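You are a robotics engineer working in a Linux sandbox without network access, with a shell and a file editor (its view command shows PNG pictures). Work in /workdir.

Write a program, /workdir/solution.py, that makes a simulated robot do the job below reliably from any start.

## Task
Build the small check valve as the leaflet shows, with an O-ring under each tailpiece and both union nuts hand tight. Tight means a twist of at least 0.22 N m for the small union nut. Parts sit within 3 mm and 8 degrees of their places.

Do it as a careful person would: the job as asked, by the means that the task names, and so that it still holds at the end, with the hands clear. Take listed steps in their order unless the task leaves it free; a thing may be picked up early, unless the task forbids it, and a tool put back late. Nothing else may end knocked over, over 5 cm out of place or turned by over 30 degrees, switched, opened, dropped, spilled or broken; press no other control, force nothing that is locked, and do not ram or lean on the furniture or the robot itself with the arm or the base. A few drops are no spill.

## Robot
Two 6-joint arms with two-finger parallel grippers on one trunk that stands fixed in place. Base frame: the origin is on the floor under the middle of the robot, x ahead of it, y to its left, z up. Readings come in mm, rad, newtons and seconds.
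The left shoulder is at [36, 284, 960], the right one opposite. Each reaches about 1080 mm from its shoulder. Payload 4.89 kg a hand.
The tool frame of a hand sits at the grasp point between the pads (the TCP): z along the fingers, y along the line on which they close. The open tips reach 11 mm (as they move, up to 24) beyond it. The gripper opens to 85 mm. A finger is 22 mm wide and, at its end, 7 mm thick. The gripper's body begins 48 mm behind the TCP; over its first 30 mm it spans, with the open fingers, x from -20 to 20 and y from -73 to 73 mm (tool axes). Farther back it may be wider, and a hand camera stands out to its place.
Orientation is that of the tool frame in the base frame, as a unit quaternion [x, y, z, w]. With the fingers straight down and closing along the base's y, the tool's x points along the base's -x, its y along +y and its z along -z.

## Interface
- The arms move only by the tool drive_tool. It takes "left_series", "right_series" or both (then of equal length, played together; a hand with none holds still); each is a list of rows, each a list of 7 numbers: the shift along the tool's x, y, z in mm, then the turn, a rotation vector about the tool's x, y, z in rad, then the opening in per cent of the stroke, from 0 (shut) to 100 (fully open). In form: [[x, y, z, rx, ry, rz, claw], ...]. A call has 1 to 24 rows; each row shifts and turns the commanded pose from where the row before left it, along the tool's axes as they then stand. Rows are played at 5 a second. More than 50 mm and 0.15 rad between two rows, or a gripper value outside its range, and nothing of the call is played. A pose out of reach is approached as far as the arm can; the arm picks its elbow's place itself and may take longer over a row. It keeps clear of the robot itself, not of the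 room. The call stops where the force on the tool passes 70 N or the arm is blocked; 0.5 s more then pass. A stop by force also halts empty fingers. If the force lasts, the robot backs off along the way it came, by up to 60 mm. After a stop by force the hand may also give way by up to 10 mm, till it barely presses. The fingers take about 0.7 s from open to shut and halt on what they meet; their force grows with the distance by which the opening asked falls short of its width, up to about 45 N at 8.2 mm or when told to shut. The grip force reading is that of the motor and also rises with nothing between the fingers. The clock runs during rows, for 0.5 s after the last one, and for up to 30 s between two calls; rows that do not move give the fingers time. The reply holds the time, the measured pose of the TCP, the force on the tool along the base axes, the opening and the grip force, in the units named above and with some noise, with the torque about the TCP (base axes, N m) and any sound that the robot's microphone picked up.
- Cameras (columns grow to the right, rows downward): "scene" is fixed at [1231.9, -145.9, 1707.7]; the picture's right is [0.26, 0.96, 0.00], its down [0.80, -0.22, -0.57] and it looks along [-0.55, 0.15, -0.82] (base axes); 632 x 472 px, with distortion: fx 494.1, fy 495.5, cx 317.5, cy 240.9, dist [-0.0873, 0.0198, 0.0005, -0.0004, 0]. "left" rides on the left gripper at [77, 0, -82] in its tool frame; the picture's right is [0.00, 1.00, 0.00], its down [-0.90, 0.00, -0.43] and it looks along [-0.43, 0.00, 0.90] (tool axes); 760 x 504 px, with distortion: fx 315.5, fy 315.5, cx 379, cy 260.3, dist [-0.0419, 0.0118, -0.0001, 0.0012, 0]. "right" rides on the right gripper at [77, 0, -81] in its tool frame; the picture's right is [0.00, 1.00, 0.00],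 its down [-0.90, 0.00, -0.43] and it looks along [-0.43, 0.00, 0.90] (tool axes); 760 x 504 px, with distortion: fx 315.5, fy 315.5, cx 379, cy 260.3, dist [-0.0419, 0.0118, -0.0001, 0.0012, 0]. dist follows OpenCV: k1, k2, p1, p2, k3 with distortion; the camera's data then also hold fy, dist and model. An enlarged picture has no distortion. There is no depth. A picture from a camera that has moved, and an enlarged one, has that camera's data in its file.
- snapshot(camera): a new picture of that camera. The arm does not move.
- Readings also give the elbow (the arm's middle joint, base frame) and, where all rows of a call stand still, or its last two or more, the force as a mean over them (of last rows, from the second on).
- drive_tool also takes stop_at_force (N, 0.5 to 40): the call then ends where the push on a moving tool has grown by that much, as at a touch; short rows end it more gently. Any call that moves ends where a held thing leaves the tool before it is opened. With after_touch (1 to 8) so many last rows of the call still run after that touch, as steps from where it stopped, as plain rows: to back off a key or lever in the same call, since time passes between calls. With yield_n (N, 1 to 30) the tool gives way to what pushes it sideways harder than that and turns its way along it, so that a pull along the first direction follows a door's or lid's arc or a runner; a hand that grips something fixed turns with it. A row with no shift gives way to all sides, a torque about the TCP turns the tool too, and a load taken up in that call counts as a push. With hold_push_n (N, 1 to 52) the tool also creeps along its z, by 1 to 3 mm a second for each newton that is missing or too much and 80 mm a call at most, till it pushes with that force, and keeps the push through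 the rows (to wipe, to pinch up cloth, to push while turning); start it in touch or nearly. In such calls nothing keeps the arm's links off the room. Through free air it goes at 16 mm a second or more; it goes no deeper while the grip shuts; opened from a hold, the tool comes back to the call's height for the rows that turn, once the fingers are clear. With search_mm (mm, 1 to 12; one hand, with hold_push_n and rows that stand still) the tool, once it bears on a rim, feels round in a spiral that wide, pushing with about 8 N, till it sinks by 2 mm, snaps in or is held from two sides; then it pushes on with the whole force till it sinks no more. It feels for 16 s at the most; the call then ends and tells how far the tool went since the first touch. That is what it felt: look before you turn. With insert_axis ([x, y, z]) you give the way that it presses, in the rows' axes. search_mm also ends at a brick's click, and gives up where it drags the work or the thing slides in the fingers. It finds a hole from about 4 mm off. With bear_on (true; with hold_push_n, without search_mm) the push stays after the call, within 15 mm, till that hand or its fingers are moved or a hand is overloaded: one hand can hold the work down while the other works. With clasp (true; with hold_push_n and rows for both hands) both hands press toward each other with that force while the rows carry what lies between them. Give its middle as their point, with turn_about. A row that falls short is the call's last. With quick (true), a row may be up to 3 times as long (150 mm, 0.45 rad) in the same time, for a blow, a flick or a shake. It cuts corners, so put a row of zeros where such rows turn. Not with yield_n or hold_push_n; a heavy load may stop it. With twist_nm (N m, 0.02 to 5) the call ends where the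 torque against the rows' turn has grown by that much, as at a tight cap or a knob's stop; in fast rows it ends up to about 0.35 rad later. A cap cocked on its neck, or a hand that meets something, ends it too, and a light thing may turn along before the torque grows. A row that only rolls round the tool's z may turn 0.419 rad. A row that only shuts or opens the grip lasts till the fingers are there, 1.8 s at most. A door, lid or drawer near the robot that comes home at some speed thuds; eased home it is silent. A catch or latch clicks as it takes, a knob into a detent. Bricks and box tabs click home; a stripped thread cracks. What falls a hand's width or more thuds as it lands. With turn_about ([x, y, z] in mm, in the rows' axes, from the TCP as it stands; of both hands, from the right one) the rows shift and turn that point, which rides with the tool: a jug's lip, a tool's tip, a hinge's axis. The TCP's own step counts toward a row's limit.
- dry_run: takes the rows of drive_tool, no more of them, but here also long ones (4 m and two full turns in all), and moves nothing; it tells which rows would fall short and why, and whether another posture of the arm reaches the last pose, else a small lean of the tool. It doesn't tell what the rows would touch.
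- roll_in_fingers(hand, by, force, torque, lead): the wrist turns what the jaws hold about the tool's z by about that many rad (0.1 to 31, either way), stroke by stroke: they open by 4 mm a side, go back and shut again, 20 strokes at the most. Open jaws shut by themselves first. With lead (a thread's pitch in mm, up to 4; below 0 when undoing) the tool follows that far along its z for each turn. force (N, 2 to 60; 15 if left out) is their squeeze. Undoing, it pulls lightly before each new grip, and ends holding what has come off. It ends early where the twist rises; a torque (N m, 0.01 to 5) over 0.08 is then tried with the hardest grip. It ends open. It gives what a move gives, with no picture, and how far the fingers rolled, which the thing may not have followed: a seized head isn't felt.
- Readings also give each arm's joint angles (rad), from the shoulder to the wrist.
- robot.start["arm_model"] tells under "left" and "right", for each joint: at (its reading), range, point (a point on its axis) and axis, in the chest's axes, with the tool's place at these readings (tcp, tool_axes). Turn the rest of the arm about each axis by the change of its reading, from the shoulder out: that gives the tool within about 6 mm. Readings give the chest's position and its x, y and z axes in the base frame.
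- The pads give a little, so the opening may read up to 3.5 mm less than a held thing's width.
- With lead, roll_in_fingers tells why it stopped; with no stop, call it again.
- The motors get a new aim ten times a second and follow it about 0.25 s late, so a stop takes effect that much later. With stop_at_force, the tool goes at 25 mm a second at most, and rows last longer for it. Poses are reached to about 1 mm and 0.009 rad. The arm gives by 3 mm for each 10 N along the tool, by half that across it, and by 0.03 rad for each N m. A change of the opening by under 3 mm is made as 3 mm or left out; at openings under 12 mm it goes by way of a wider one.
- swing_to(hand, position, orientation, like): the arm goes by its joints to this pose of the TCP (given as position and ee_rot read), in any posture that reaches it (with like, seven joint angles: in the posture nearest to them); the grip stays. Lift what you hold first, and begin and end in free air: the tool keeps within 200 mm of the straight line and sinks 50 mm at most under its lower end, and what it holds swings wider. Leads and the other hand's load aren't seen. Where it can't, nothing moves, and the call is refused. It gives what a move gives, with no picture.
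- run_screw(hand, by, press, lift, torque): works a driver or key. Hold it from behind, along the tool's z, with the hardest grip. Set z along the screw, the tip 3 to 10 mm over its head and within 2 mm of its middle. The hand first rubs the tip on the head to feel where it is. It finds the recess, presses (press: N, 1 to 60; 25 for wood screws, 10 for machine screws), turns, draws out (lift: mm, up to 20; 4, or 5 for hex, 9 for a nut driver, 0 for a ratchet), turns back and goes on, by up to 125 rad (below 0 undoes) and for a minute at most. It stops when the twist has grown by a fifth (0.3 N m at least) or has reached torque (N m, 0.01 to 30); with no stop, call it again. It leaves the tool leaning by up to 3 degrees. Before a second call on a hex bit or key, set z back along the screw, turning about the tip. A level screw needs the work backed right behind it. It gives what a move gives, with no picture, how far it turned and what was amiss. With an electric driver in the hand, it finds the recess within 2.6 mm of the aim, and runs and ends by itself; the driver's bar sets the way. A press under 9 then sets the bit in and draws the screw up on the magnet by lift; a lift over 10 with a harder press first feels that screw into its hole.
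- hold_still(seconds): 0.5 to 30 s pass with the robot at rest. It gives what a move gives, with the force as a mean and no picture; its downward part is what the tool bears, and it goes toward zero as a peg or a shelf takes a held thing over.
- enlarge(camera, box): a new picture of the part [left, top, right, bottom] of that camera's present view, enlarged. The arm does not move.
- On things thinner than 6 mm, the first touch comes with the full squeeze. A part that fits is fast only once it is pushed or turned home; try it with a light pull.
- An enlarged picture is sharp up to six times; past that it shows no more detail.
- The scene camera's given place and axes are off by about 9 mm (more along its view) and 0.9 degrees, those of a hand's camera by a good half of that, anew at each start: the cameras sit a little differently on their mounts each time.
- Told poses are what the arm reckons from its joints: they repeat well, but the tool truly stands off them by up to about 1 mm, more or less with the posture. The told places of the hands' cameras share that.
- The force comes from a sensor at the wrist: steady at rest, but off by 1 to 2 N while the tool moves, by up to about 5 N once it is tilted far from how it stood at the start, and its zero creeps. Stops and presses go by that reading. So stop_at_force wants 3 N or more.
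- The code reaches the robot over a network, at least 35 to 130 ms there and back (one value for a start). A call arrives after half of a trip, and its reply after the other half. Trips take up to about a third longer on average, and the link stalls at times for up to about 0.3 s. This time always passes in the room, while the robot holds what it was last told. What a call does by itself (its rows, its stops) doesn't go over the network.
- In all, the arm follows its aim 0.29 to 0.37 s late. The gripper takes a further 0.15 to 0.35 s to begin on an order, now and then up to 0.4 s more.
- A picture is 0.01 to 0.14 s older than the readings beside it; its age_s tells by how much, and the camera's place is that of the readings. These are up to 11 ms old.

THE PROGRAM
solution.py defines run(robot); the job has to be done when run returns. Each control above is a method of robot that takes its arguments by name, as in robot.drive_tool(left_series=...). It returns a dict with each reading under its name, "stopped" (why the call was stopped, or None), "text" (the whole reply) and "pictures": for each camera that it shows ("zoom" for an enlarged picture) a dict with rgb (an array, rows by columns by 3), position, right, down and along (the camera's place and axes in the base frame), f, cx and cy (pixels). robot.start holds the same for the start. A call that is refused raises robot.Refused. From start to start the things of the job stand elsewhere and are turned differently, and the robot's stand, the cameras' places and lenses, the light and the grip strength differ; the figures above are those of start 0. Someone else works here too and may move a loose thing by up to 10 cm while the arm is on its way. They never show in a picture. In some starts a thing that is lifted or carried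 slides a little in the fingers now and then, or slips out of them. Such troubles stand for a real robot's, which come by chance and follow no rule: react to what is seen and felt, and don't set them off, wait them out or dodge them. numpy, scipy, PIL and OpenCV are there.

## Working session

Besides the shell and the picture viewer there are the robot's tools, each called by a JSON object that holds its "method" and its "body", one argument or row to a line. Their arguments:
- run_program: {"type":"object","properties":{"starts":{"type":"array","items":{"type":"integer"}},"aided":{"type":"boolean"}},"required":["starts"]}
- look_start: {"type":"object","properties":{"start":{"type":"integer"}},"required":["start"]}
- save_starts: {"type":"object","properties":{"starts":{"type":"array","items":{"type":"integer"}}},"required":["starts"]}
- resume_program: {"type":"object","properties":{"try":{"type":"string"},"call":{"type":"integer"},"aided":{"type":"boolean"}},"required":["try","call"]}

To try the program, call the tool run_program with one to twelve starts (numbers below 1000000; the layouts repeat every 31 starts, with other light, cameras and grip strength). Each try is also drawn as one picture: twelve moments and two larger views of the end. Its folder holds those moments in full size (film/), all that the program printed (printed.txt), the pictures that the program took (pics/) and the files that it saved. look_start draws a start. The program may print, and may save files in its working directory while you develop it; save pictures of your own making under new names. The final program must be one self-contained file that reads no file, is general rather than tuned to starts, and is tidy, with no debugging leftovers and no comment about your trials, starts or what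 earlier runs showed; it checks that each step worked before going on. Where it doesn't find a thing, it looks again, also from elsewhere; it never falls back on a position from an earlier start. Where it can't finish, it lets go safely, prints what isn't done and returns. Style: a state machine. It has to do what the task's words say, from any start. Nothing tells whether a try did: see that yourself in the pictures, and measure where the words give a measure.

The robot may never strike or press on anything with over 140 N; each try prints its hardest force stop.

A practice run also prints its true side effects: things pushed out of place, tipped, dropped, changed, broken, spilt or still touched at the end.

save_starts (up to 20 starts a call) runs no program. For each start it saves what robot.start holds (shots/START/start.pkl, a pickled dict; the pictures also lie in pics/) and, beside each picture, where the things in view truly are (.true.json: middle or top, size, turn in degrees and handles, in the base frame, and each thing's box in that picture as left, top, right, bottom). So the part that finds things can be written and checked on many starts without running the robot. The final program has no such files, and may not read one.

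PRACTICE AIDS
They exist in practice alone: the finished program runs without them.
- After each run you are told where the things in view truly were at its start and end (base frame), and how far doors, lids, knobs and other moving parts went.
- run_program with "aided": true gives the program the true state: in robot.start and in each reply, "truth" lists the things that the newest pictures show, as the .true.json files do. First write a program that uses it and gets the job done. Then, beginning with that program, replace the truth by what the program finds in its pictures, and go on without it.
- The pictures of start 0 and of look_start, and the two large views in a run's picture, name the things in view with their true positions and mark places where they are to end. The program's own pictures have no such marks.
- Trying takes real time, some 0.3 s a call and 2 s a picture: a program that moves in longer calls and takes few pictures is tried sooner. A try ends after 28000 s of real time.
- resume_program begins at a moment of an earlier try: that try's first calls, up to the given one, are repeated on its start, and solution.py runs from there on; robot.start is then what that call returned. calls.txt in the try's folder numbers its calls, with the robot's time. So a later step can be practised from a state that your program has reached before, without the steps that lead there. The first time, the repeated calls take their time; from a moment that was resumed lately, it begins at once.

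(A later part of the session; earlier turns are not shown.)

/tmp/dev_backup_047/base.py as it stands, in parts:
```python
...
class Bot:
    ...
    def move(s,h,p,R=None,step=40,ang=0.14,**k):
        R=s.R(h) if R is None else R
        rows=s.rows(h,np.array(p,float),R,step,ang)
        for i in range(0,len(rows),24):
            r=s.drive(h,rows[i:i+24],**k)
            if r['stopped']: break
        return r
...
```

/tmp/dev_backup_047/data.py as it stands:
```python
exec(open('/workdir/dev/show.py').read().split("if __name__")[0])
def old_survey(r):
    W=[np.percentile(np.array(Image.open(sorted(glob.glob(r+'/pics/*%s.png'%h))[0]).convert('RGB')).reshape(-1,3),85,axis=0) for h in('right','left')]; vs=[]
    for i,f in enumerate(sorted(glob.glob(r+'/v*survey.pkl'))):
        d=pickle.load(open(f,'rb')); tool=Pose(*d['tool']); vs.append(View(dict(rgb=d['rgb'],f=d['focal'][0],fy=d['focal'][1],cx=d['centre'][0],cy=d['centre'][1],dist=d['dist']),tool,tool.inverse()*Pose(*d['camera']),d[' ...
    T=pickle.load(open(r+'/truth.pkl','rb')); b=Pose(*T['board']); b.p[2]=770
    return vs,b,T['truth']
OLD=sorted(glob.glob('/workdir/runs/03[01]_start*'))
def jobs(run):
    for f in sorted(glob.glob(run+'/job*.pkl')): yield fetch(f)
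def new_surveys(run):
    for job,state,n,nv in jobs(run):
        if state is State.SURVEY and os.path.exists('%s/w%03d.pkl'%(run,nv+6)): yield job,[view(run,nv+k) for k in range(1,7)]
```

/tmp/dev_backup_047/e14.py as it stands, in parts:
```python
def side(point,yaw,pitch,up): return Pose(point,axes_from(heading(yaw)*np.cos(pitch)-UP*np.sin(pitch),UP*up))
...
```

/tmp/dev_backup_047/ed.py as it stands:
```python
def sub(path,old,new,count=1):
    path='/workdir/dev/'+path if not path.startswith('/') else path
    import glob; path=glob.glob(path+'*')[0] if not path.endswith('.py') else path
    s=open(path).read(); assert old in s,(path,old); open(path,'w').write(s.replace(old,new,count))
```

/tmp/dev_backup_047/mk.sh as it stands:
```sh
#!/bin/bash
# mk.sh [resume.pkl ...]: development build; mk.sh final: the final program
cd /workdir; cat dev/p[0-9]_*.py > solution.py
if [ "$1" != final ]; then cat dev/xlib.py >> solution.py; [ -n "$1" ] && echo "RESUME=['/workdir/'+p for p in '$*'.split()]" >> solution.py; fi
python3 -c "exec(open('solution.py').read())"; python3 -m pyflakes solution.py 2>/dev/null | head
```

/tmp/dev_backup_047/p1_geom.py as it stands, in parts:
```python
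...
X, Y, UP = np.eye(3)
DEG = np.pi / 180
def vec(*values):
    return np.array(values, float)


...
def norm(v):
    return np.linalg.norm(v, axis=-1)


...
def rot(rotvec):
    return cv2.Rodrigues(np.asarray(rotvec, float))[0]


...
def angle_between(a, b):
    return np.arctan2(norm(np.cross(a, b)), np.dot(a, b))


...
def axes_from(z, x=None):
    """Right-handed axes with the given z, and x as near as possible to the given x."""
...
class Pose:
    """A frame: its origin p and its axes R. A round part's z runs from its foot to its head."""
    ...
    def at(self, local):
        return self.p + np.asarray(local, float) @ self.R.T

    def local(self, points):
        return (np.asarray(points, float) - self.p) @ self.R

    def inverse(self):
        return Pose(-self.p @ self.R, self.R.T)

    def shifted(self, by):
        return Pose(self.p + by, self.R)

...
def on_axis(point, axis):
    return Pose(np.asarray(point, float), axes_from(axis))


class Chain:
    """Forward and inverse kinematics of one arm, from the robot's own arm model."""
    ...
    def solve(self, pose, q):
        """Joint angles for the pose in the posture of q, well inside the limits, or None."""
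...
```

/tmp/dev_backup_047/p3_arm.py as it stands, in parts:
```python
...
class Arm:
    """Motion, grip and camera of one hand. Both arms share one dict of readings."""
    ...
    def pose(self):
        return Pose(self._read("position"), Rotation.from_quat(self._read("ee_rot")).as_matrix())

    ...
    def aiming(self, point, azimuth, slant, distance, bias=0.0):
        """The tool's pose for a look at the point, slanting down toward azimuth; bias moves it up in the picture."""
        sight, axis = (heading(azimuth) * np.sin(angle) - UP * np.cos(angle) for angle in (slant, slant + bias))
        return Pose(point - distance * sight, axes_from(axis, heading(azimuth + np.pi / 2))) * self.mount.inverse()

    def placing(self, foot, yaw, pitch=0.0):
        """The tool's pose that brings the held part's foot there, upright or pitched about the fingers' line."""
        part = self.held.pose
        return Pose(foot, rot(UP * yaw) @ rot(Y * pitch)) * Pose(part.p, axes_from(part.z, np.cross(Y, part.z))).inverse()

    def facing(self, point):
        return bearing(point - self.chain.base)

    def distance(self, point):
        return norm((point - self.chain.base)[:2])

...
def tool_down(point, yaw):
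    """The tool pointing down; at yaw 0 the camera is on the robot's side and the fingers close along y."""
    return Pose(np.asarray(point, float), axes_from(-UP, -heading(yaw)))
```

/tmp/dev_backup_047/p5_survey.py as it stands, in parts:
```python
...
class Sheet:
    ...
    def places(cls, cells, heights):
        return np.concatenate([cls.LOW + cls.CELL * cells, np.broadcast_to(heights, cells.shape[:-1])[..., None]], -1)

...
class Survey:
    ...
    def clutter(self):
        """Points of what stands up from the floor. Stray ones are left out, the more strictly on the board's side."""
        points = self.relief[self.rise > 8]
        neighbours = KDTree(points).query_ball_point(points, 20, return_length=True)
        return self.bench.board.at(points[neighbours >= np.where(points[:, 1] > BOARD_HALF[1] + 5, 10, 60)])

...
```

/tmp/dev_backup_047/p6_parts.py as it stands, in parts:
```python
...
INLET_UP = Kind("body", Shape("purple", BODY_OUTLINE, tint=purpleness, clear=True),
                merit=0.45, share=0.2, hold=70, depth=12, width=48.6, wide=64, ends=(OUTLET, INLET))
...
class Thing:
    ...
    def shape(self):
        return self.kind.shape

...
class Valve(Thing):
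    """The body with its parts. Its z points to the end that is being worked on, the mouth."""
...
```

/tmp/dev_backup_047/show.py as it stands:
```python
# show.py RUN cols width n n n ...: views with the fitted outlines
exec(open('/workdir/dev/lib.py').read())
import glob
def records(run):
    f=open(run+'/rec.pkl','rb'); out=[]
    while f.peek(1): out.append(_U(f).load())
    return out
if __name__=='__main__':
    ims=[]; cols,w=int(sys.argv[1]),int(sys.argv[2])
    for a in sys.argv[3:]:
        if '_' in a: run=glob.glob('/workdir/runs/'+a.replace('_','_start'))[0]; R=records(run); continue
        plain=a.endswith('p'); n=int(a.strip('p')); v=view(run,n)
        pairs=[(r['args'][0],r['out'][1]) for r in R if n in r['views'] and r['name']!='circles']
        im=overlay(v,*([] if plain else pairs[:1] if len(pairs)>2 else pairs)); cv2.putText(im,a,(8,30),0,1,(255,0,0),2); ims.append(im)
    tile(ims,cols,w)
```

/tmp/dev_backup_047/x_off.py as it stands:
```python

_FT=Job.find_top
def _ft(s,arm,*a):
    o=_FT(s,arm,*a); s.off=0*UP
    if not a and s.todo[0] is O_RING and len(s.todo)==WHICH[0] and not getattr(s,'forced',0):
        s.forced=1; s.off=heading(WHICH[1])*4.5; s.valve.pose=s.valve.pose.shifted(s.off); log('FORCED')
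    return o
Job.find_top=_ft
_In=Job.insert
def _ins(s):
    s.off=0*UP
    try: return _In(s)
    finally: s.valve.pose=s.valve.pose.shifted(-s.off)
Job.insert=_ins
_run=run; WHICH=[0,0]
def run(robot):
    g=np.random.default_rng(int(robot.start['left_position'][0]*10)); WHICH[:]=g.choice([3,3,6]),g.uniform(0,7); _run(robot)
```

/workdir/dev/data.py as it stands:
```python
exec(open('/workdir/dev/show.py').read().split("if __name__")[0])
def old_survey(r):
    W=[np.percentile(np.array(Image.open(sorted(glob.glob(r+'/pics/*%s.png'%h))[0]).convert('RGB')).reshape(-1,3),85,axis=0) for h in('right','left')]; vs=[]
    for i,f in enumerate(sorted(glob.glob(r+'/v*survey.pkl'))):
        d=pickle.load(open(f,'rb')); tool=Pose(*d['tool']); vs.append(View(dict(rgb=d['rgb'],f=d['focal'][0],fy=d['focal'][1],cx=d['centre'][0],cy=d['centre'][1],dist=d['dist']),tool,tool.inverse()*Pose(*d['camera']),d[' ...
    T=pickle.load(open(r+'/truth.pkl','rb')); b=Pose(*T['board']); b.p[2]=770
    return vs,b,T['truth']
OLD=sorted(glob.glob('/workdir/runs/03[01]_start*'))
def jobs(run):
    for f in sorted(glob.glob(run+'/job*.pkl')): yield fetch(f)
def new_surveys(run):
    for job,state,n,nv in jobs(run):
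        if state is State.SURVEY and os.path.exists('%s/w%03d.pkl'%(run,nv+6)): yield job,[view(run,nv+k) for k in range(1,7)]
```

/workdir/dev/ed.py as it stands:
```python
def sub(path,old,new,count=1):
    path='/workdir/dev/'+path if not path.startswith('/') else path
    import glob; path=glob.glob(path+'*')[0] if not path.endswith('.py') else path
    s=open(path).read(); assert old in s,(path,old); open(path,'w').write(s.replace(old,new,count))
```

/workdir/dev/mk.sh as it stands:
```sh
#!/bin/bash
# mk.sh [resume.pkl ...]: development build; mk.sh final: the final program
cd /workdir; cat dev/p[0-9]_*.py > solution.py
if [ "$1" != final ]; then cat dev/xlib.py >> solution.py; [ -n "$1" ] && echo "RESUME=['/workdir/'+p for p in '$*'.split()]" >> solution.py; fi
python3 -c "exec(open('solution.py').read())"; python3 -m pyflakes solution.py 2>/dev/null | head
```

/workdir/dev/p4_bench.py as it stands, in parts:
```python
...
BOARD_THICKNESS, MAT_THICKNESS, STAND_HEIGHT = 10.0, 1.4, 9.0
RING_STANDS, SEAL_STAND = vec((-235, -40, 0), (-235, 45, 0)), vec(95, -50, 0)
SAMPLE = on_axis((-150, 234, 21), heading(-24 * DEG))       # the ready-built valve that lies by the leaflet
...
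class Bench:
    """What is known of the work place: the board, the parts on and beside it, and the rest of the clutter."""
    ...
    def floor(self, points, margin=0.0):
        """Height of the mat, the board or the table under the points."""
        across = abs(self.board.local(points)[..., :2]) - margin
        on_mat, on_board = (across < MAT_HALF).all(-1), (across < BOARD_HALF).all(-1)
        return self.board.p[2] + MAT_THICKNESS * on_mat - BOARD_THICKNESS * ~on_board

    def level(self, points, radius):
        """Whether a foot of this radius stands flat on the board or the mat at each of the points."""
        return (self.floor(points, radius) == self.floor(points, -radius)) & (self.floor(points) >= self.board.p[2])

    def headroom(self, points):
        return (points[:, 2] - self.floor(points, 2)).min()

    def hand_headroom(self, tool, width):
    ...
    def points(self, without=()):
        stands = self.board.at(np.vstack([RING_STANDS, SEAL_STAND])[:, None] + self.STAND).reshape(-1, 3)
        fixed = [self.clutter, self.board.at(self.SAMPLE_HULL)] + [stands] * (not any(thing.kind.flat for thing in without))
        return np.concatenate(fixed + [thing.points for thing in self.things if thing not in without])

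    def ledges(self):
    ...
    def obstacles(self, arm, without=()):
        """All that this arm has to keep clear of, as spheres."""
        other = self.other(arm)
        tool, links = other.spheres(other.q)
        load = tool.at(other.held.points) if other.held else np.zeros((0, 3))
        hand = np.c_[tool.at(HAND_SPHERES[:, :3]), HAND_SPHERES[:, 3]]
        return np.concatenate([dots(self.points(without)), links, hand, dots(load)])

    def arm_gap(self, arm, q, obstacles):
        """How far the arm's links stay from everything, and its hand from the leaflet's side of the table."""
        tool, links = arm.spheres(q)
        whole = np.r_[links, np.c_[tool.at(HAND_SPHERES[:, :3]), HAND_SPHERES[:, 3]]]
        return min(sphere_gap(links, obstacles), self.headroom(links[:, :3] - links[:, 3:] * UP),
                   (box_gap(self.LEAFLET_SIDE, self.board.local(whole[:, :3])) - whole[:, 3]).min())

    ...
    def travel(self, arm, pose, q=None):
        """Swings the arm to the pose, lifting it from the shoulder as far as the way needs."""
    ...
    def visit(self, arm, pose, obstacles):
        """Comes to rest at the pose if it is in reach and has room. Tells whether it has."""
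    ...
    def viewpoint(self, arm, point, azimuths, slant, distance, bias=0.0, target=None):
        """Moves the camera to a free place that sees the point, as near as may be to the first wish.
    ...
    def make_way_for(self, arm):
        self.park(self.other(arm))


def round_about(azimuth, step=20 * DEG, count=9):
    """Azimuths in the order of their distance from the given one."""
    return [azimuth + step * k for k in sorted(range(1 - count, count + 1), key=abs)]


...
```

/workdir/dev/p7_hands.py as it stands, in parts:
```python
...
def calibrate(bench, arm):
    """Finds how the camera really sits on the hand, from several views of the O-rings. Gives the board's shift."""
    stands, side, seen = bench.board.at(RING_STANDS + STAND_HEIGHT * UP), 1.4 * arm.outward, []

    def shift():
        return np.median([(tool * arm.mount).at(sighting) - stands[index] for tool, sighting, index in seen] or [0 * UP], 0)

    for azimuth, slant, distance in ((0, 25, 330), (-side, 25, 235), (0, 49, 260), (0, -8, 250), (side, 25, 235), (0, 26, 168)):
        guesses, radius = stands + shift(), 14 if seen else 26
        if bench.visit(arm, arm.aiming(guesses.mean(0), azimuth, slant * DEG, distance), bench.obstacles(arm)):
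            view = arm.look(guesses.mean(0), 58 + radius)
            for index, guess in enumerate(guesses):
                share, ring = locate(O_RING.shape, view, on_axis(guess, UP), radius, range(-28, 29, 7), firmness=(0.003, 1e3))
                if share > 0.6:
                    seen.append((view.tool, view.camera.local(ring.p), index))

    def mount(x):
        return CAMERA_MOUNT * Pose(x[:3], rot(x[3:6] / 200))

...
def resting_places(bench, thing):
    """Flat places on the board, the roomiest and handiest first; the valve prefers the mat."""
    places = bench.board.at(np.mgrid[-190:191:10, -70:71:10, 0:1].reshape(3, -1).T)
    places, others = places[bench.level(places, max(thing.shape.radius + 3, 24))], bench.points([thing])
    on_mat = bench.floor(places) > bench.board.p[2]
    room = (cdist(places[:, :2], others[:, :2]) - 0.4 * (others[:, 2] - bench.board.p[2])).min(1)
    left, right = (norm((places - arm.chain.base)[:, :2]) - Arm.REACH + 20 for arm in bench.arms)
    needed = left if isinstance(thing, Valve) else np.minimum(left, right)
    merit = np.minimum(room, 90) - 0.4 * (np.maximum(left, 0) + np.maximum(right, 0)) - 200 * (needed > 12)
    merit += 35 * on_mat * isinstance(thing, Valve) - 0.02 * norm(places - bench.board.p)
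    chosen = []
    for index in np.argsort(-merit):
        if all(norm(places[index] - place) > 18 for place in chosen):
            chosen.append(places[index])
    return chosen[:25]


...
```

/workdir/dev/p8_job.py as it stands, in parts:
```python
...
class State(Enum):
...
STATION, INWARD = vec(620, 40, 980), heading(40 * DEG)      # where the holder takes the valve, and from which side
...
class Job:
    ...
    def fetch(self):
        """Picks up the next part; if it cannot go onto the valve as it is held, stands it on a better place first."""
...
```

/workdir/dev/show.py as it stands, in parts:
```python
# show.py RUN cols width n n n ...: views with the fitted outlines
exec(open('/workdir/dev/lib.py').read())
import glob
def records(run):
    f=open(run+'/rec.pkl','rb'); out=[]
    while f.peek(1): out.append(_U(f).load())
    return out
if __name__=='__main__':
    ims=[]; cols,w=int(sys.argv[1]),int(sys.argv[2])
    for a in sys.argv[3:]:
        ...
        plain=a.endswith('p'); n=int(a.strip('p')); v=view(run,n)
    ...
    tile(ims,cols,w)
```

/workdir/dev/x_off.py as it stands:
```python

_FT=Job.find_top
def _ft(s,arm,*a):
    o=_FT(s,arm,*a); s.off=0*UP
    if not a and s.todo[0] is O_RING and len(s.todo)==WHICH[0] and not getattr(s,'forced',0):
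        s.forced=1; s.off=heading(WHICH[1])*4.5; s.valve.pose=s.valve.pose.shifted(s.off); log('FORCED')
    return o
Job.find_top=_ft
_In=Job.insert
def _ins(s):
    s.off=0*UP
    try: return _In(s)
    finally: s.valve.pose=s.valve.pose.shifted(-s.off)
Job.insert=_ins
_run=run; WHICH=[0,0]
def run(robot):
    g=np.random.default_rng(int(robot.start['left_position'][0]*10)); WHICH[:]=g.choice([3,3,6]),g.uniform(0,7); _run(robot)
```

View /tmp/a.png

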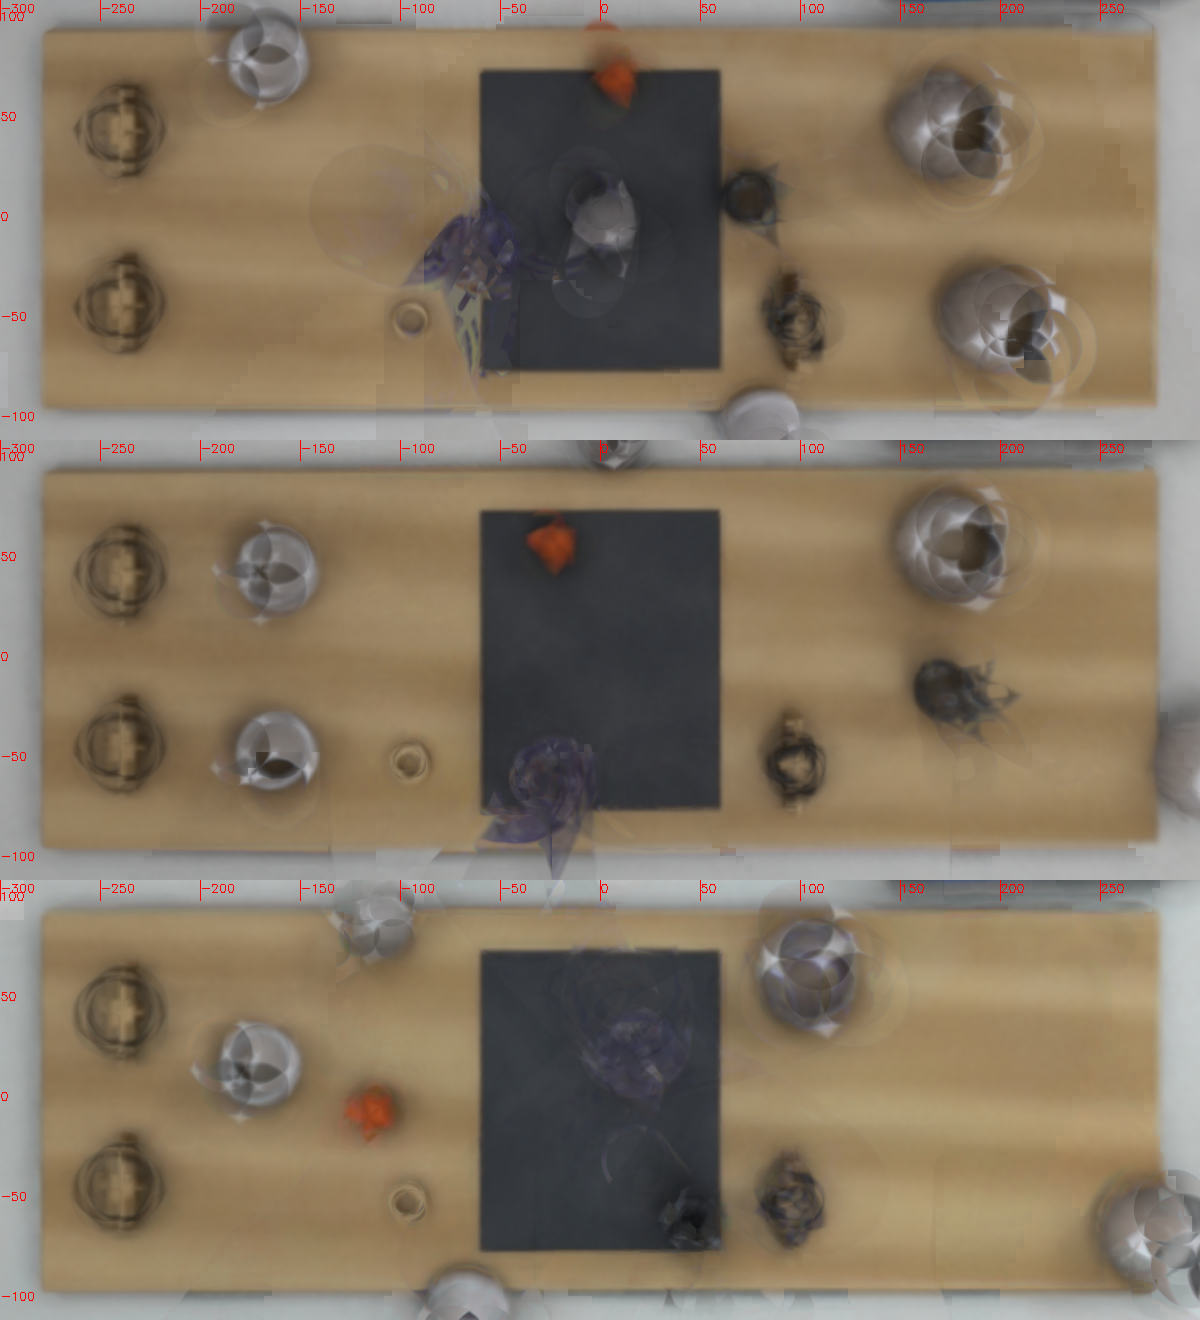

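```bash
cd /workdir; python3 - <<'E'
exec(open('/workdir/dev/ed.py').read())
sub('p4_','RING_STANDS, SEAL_STAND = vec((-235, -40, 0), (-235, 45, 0)), vec(95, -50, 0)','RING_STANDS, SEAL_STAND, BALL_REST = vec((-235, -40, 0), (-235, 45, 0)), vec(95, -50, 0), vec(-95, -50, 0)')
sub('p4_','''        """Whether a foot of this radius stands flat on the board or the mat at each of the points."""
        return (self.floor(points, radius) == self.floor(points, -radius)) & (self.floor(points) >= self.board.p[2])
''','''        """Whether a foot of this radius stands flat on the board or the mat at each of the points."""
        fixtures = np.vstack([RING_STANDS, SEAL_STAND, BALL_REST])
        free = norm((self.board.local(points)[..., None, :] - fixtures)[..., :2]) > radius + vec(26, 26, 26, 14)
        inner, outer = self.floor(points, -radius), self.floor(points, radius)
        return free.all(-1) & (inner == outer) & (inner >= self.board.p[2])
''')
sub('p4_','''        fixed = [self.clutter, self.board.at(self.SAMPLE_HULL)] + [stands] * (not any(thing.kind.flat for thing in without))
''','''        fixed = [self.clutter, self.board.at(self.SAMPLE_HULL)]
        fixed += [] if any(thing.kind.flat for thing in without) else [stands, self.board.at(BALL_REST + 0.4 * self.STAND)]
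''')
sub('p7_','''    places, others = places[bench.level(places, max(thing.shape.radius + 3, 24))], bench.points([thing])
''','''    places = places[bench.level(places, max(thing.shape.radius + 3, 24))]
    others = np.concatenate([bench.clutter] + [each.points for each in bench.things])
''')
sub('p7_','''(others[:, 2] - bench.board.p[2])).min(1)''','''(others[:, 2] - bench.board.p[2])).min(1, initial=80)''')
sub('p7_','merit = np.minimum(room, 90) - 0.4','merit = room - 0.4')
sub('p7_','merit += 35 * on_mat','merit += 25 * on_mat')
E
cat > dev/e21.py <<'E'
exec(open('/workdir/dev/data.py').read())
for run in sorted(glob.glob('/workdir/runs/04[57]_start*')+glob.glob('/workdir/runs/040_start*')):
    J=[j for j in jobs(run) if j[1] is State.STAND]
    if not J: continue
    job=J[0][0]; b=job.bench; b.things=[t for t in b.things if t is not job.valve]
    P=resting_places(b,job.valve); p=P[0]
    print(run[-12:],b.board.local(p)[:2].round(),'mat' if b.floor(p)>b.board.p[2] else 'OFF',sorted((round(norm((t.middle-p)[:2])),t.kind.name[-5:]) for t in b.things)[:2],[round(a.distance(p)) for a in b.arms],len(b.clutter))
E
python3 dev/e21.py
```

```text
/040_start62 [0. 0.] mat [(107, ' seal'), (136, 'ball')] [770, 760] 2516
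/040_start65 [-30.  40.] mat [(58, 'ball'), (111, 'rrier')] [823, 748] 2276
/040_start67 [10.  0.] mat [(85, 'rrier'), (90, 'piece')] [773, 866] 2119
/040_start68 [ 0. 30.] mat [(102, 'ball'), (123, ' seal')] [755, 777] 2244
/040_start69 [-90.  10.] OFF [(115, 'piece'), (117, 'rrier')] [623, 686] 2029
/040_start70 [-90.  50.] OFF [(92, 'piece'), (94, 'piece')] [730, 657] 2312
/040_start71 [-30. -20.] mat [(102, 'piece'), (104, 'ball')] [688, 713] 2494
/040_start72 [-30. -30.] mat [(117, 'n nut'), (126, ' seal')] [804, 762] 2478
/040_start73 [-20.  20.] mat [(100, 'rrier'), (109, 'piece')] [717, 785] 2541
/040_start74 [-30.  40.] mat [(70, 'rrier'), (78, 'ball')] [822, 748] 2781
/040_start77 [ 0. 10.] mat [(111, 'n nut'), (111, 'rrier')] [739, 794] 2454
/040_start94 [-20. -20.] mat [(62, 'rrier'), (63, 'ball')] [837, 752] 2661
045_start100 [-90.   0.] OFF [(107, 'piece'), (117, 'rrier')] [628, 679] 2257
045_start101 [-90.  50.] OFF [(92, 'piece'), (94, 'piece')] [730, 657] 2342
045_start103 [-30. -20.] mat [(113, 'n nut'), (121, 'rrier')] [800, 768] 2562
045_start104 [-20.  20.] mat [(99, 'rrier'), (109, 'piece')] [716, 784] 2208
045_start105 [-30.  40.] mat [(69, 'rrier'), (77, 'ball')] [821, 747] 2419
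045_start107 [30. 10.] mat [(70, 'ball'), (80, 'rrier')] [818, 765] 2307
045_start125 [-20. -20.] mat [(62, 'rrier'), (63, 'ball')] [836, 751] 2681
/045_start93 [0. 0.] mat [(107, ' seal'), (136, 'ball')] [771, 760] 2302
/045_start96 [-20.  40.] mat [(61, 'ball'), (119, 'rrier')] [830, 756] 2292
/045_start97 [-10.  40.] mat [(110, 'ball'), (110, 'rrier')] [716, 804] 2342
/045_start98 [10. -0.] mat [(85, 'rrier'), (89, 'piece')] [774, 866] 1981
/045_start99 [-0. 30.] mat [(104, 'ball'), (123, ' seal')] [754, 776] 1835
/047_start49 [-10. -40.] mat [(99, 'ball'), (105, ' seal')] [816, 706] 2442
/047_start50 [-30.  40.] mat [(80, 'rrier'), (88, 'cage')] [751, 730] 2723
/047_start51 [-160.   20.] OFF [(80, '-ring'), (87, 'piece')] [735, 624] 2174
/047_start52 [-110.  -10.] OFF [(106, 'piece'), (113, 'rrier')] [798, 720] 2040
/047_start53 [ 0. 30.] mat [(86, 'ball'), (94, 'rrier')] [686, 767] 2294
/047_start54 [-30.  10.] mat [(71, 'ball'), (81, 'rrier')] [802, 688] 2479
/047_start56 [-30.  40.] mat [(79, 'ball'), (102, 'rrier')] [835, 815] 1688
/047_start57 [-20.  10.] mat [(109, 'piece'), (111, 'rrier')] [790, 790] 2107
/047_start58 [-30.  40.] mat [(76, 'ball'), (98, 'cage')] [699, 789] 2189
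```

```bash
cd /workdir; cat > dev/e22.py <<'E'
exec(open('/workdir/dev/data.py').read())
def play(s,steps,**k):
    p,q=s.pose,s.q
    for st in steps:
        p=p*Pose(np.array(st[:3],float),rot(st[3:])); n=s.chain.solve(p,q)
        if n is None: print('   IK fails at',p.p.round())
        else: q=n
    r=s.readings; r[s.side+'_position']=p.p; r[s.side+'_ee_rot']=Rotation.from_matrix(p.R).as_quat(); a=np.array(r[s.side+'_joint angles']); a[Chain.JOINTS]=q; r[s.side+'_joint angles']=a; r[s.side+'_width']=s.opening
Arm.play=play
for run,p,yaw in (('48',(665,-43),-45),('55',(665,-43),-45),('48',(700,-10),-45),('48',(600,-100),-45),('48',(560,0),-90),('48',(480,-100),-90),('52',(800,-60),0),('53',(650,40),0),('53',(700,90),0),('53',(700,-110),0),('53',(650,-150),-20)):
    job=fetch('/workdir/runs/047_start%s/job0000.pkl'%run)[0]
    bench=job.bench=Bench(Pose(vec(*p,770),rot(UP*yaw*DEG)),job.arms); out=[]
    try:
        stands=bench.board.at(RING_STANDS+9*UP)
        for arm in (job.holder,job.worker):
            bench.make_way_for(arm); side=1.4*arm.outward
            out.append(''.join('+' if bench.visit(arm,arm.aiming(stands.mean(0),a,s*DEG,d),bench.obstacles(arm)) else '-' for a,s,d in ((0, 25, 330), (-side, 25, 235), (0, 49, 260), (0, -8, 250), (side, 25, 235), (0, 26, 168))))
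        for turn,shift in ((0,0),(.35,-40),(-.35,40)):
          for arm in sorted(job.arms,key=lambda e:e.parked):
            bench.make_way_for(arm); o=[]
            for x in (-170,30,230):
                az=round_about(yaw*DEG-arm.outward*(np.pi/2+turn)); P=bench.board.at((x,50+shift,0)); t=bench.viewpoint(arm,P,az,18*DEG,340); c=(arm.pose*arm.mount).p-P
                o.append('%d/%d'%((t-az[0])/DEG,angle_between(c,UP)/DEG+.5))
            out.append(arm.side[0]+','.join(o))
        bench.clutter=bench.clutter[:1]-500*UP; w,h=job.arms; bench.make_way_for(w)
        bench.travel(w,tool_down(bench.board.p+160*UP,w.facing(bench.board.p))); v=Valve(INLET_UP,w.pose.inverse()*on_axis(bench.board.p+40*UP,UP)); w.held=v
        bench.travel(w,w.placing(STATION-v.shape.middle,w.facing(STATION))); side=Pose(STATION-6*INWARD,axes_from(INWARD,-UP)); bench.travel(h,side.shifted(-70*side.z)); h.move(side)
        out.append('station %.0f %.0f'%(bench.arm_gap(w,w.q,bench.obstacles(w)),bench.arm_gap(h,h.q,bench.obstacles(h))))
    except Setback as e: out.append(str(e))
    print(run,p,yaw,*out)
E
python3 dev/e22.py
```

```text
48 (665, -43) -45 ++-+++ ++-+++ l0/18,0/18,59/43 r0/18,0/18,0/18 r0/18,0/18,0/18 l0/18,0/18,80/43 l0/18,0/18,40/43 r0/18,0/18,0/30 station 40 40
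55 (665, -43) -45 ++-+++ ++-+++ l0/18,0/18,59/43 r0/18,0/18,0/18 r0/18,0/18,0/18 l0/18,0/18,80/43 l0/18,0/18,40/43 r0/18,0/18,0/30 station 40 40
48 (700, -10) -45 ++-+++ ++-+++ l0/18,0/18,59/43 r0/18,0/18,0/30 r0/18,0/18,0/18 l0/18,0/18,80/43 l0/18,0/18,40/43 r0/18,0/18,0/30 station 40 40
48 (600, -100) -45 ++-+++ ++-+++ l0/18,0/18,80/30 r0/18,0/18,0/18 r0/18,0/18,0/18 l0/18,0/18,100/30 l0/18,0/18,80/30 r0/18,0/18,0/18 station 40 40
48 (560, 0) -90 ++--++ ++-+++ l0/18,0/18,0/18 r0/18,0/18,0/18 r0/18,0/18,0/18 l0/18,0/18,0/18 l0/18,0/18,0/6 r0/18,0/18,0/18 station 40 40
48 (480, -100) -90 ++-+++ ++-+++ l0/18,0/18,0/6 r0/18,0/18,0/18 r0/18,0/18,0/18 l-20/18,0/18,0/18 l0/18,0/18,-20/6 r0/18,0/18,0/18 station 40 40
52 (800, -60) 0 ++++++ ++++++ l0/18,0/30,40/43 r0/18,0/18,-40/43 r0/18,0/18,-59/43 l0/18,20/30,80/43 l0/18,0/18,20/43 r0/18,0/30,-20/43 station 40 40
53 (650, 40) 0 ++++++ ++++++ l0/18,0/18,0/30 r0/18,0/18,-40/30 r0/18,0/18,-40/30 l0/18,0/18,20/30 l0/18,0/18,0/18 r0/18,0/18,0/43 station 40 40
53 (700, 90) 0 ++++++ ++++++ l0/18,0/18,20/30 r0/18,0/18,-20/43 r0/18,0/18,-40/43 l0/18,0/18,-40/6 l0/18,0/18,0/30 r0/18,0/30,-20/43 station 40 40
53 (700, -110) 0 ++++++ ++++++ l0/18,0/18,20/43 r0/18,0/18,-20/30 r0/18,0/18,-40/30 l0/18,0/18,40/43 l0/18,0/18,20/30 r0/18,0/18,-20/30 station 40 40
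53 (650, -150) -20 ++++++ ++++++ l0/18,0/18,40/43 r0/18,0/18,0/18 r0/18,0/18,0/18 l0/18,0/18,59/43 l0/18,0/18,20/43 r0/18,0/18,0/30 station 40 39
```

```bash
cd /workdir; python3 - <<'E'
exec(open('/workdir/dev/ed.py').read())
sub('p7_','''        if bench.visit(arm, arm.aiming(guesses.mean(0), azimuth, slant * DEG, distance), bench.obstacles(arm)):
''','''        poses = (arm.aiming(guesses.mean(0), each, slant * DEG, distance) for each in round_about(azimuth, count=4))
        if any(bench.visit(arm, pose, bench.obstacles(arm)) for pose in poses):
''')
sub('/workdir/dev/e22.py',"'+' if bench.visit(arm,arm.aiming(stands.mean(0),a,s*DEG,d),bench.obstacles(arm)) else '-'","next((str(i) for i,b in enumerate(round_about(a,count=4)) if bench.visit(arm,arm.aiming(stands.mean(0),b,s*DEG,d),bench.obstacles(arm))),'-')")
E
python3 dev/e22.py | cut -c1-40; dev/mk.sh
```

```text
48 (665, -43) -45 001000 001000 l0/18,0/
55 (665, -43) -45 001000 001000 l0/18,0/
48 (700, -10) -45 001000 001000 l0/18,0/
48 (600, -100) -45 001000 001000 l0/18,0
48 (560, 0) -90 001300 001000 l0/18,0/18
48 (480, -100) -90 001000 001000 l0/18,0
52 (800, -60) 0 000000 000000 l0/18,0/30
53 (650, 40) 0 000000 000000 l0/18,0/18,
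53 (700, 90) 0 000000 000000 l0/18,0/18,
53 (700, -110) 0 000000 000000 l0/18,0/1
53 (650, -150) -20 000000 000000 l0/18,0
```

```bash
cd /workdir; sed -i 's/heading(WHICH\[1\])\*4.5/heading(WHICH[1])*WHICH[2]/; s/WHICH=\[0,0\]/WHICH=[0,0,0]/; s/g.uniform(0,7); _run/g.uniform(0,7),g.uniform(2.5,5.5); _run/' dev/x_off.py; dev/mk.sh; cat dev/x_off.py >> solution.py; tail -4 solution.py
```

```text
Job.insert=_ins
_run=run; WHICH=[0,0,0]
def run(robot):
    g=np.random.default_rng(int(robot.start['left_position'][0]*10)); WHICH[:]=g.choice([3,3,6]),g.uniform(0,7),g.uniform(2.5,5.5); _run(robot)
```

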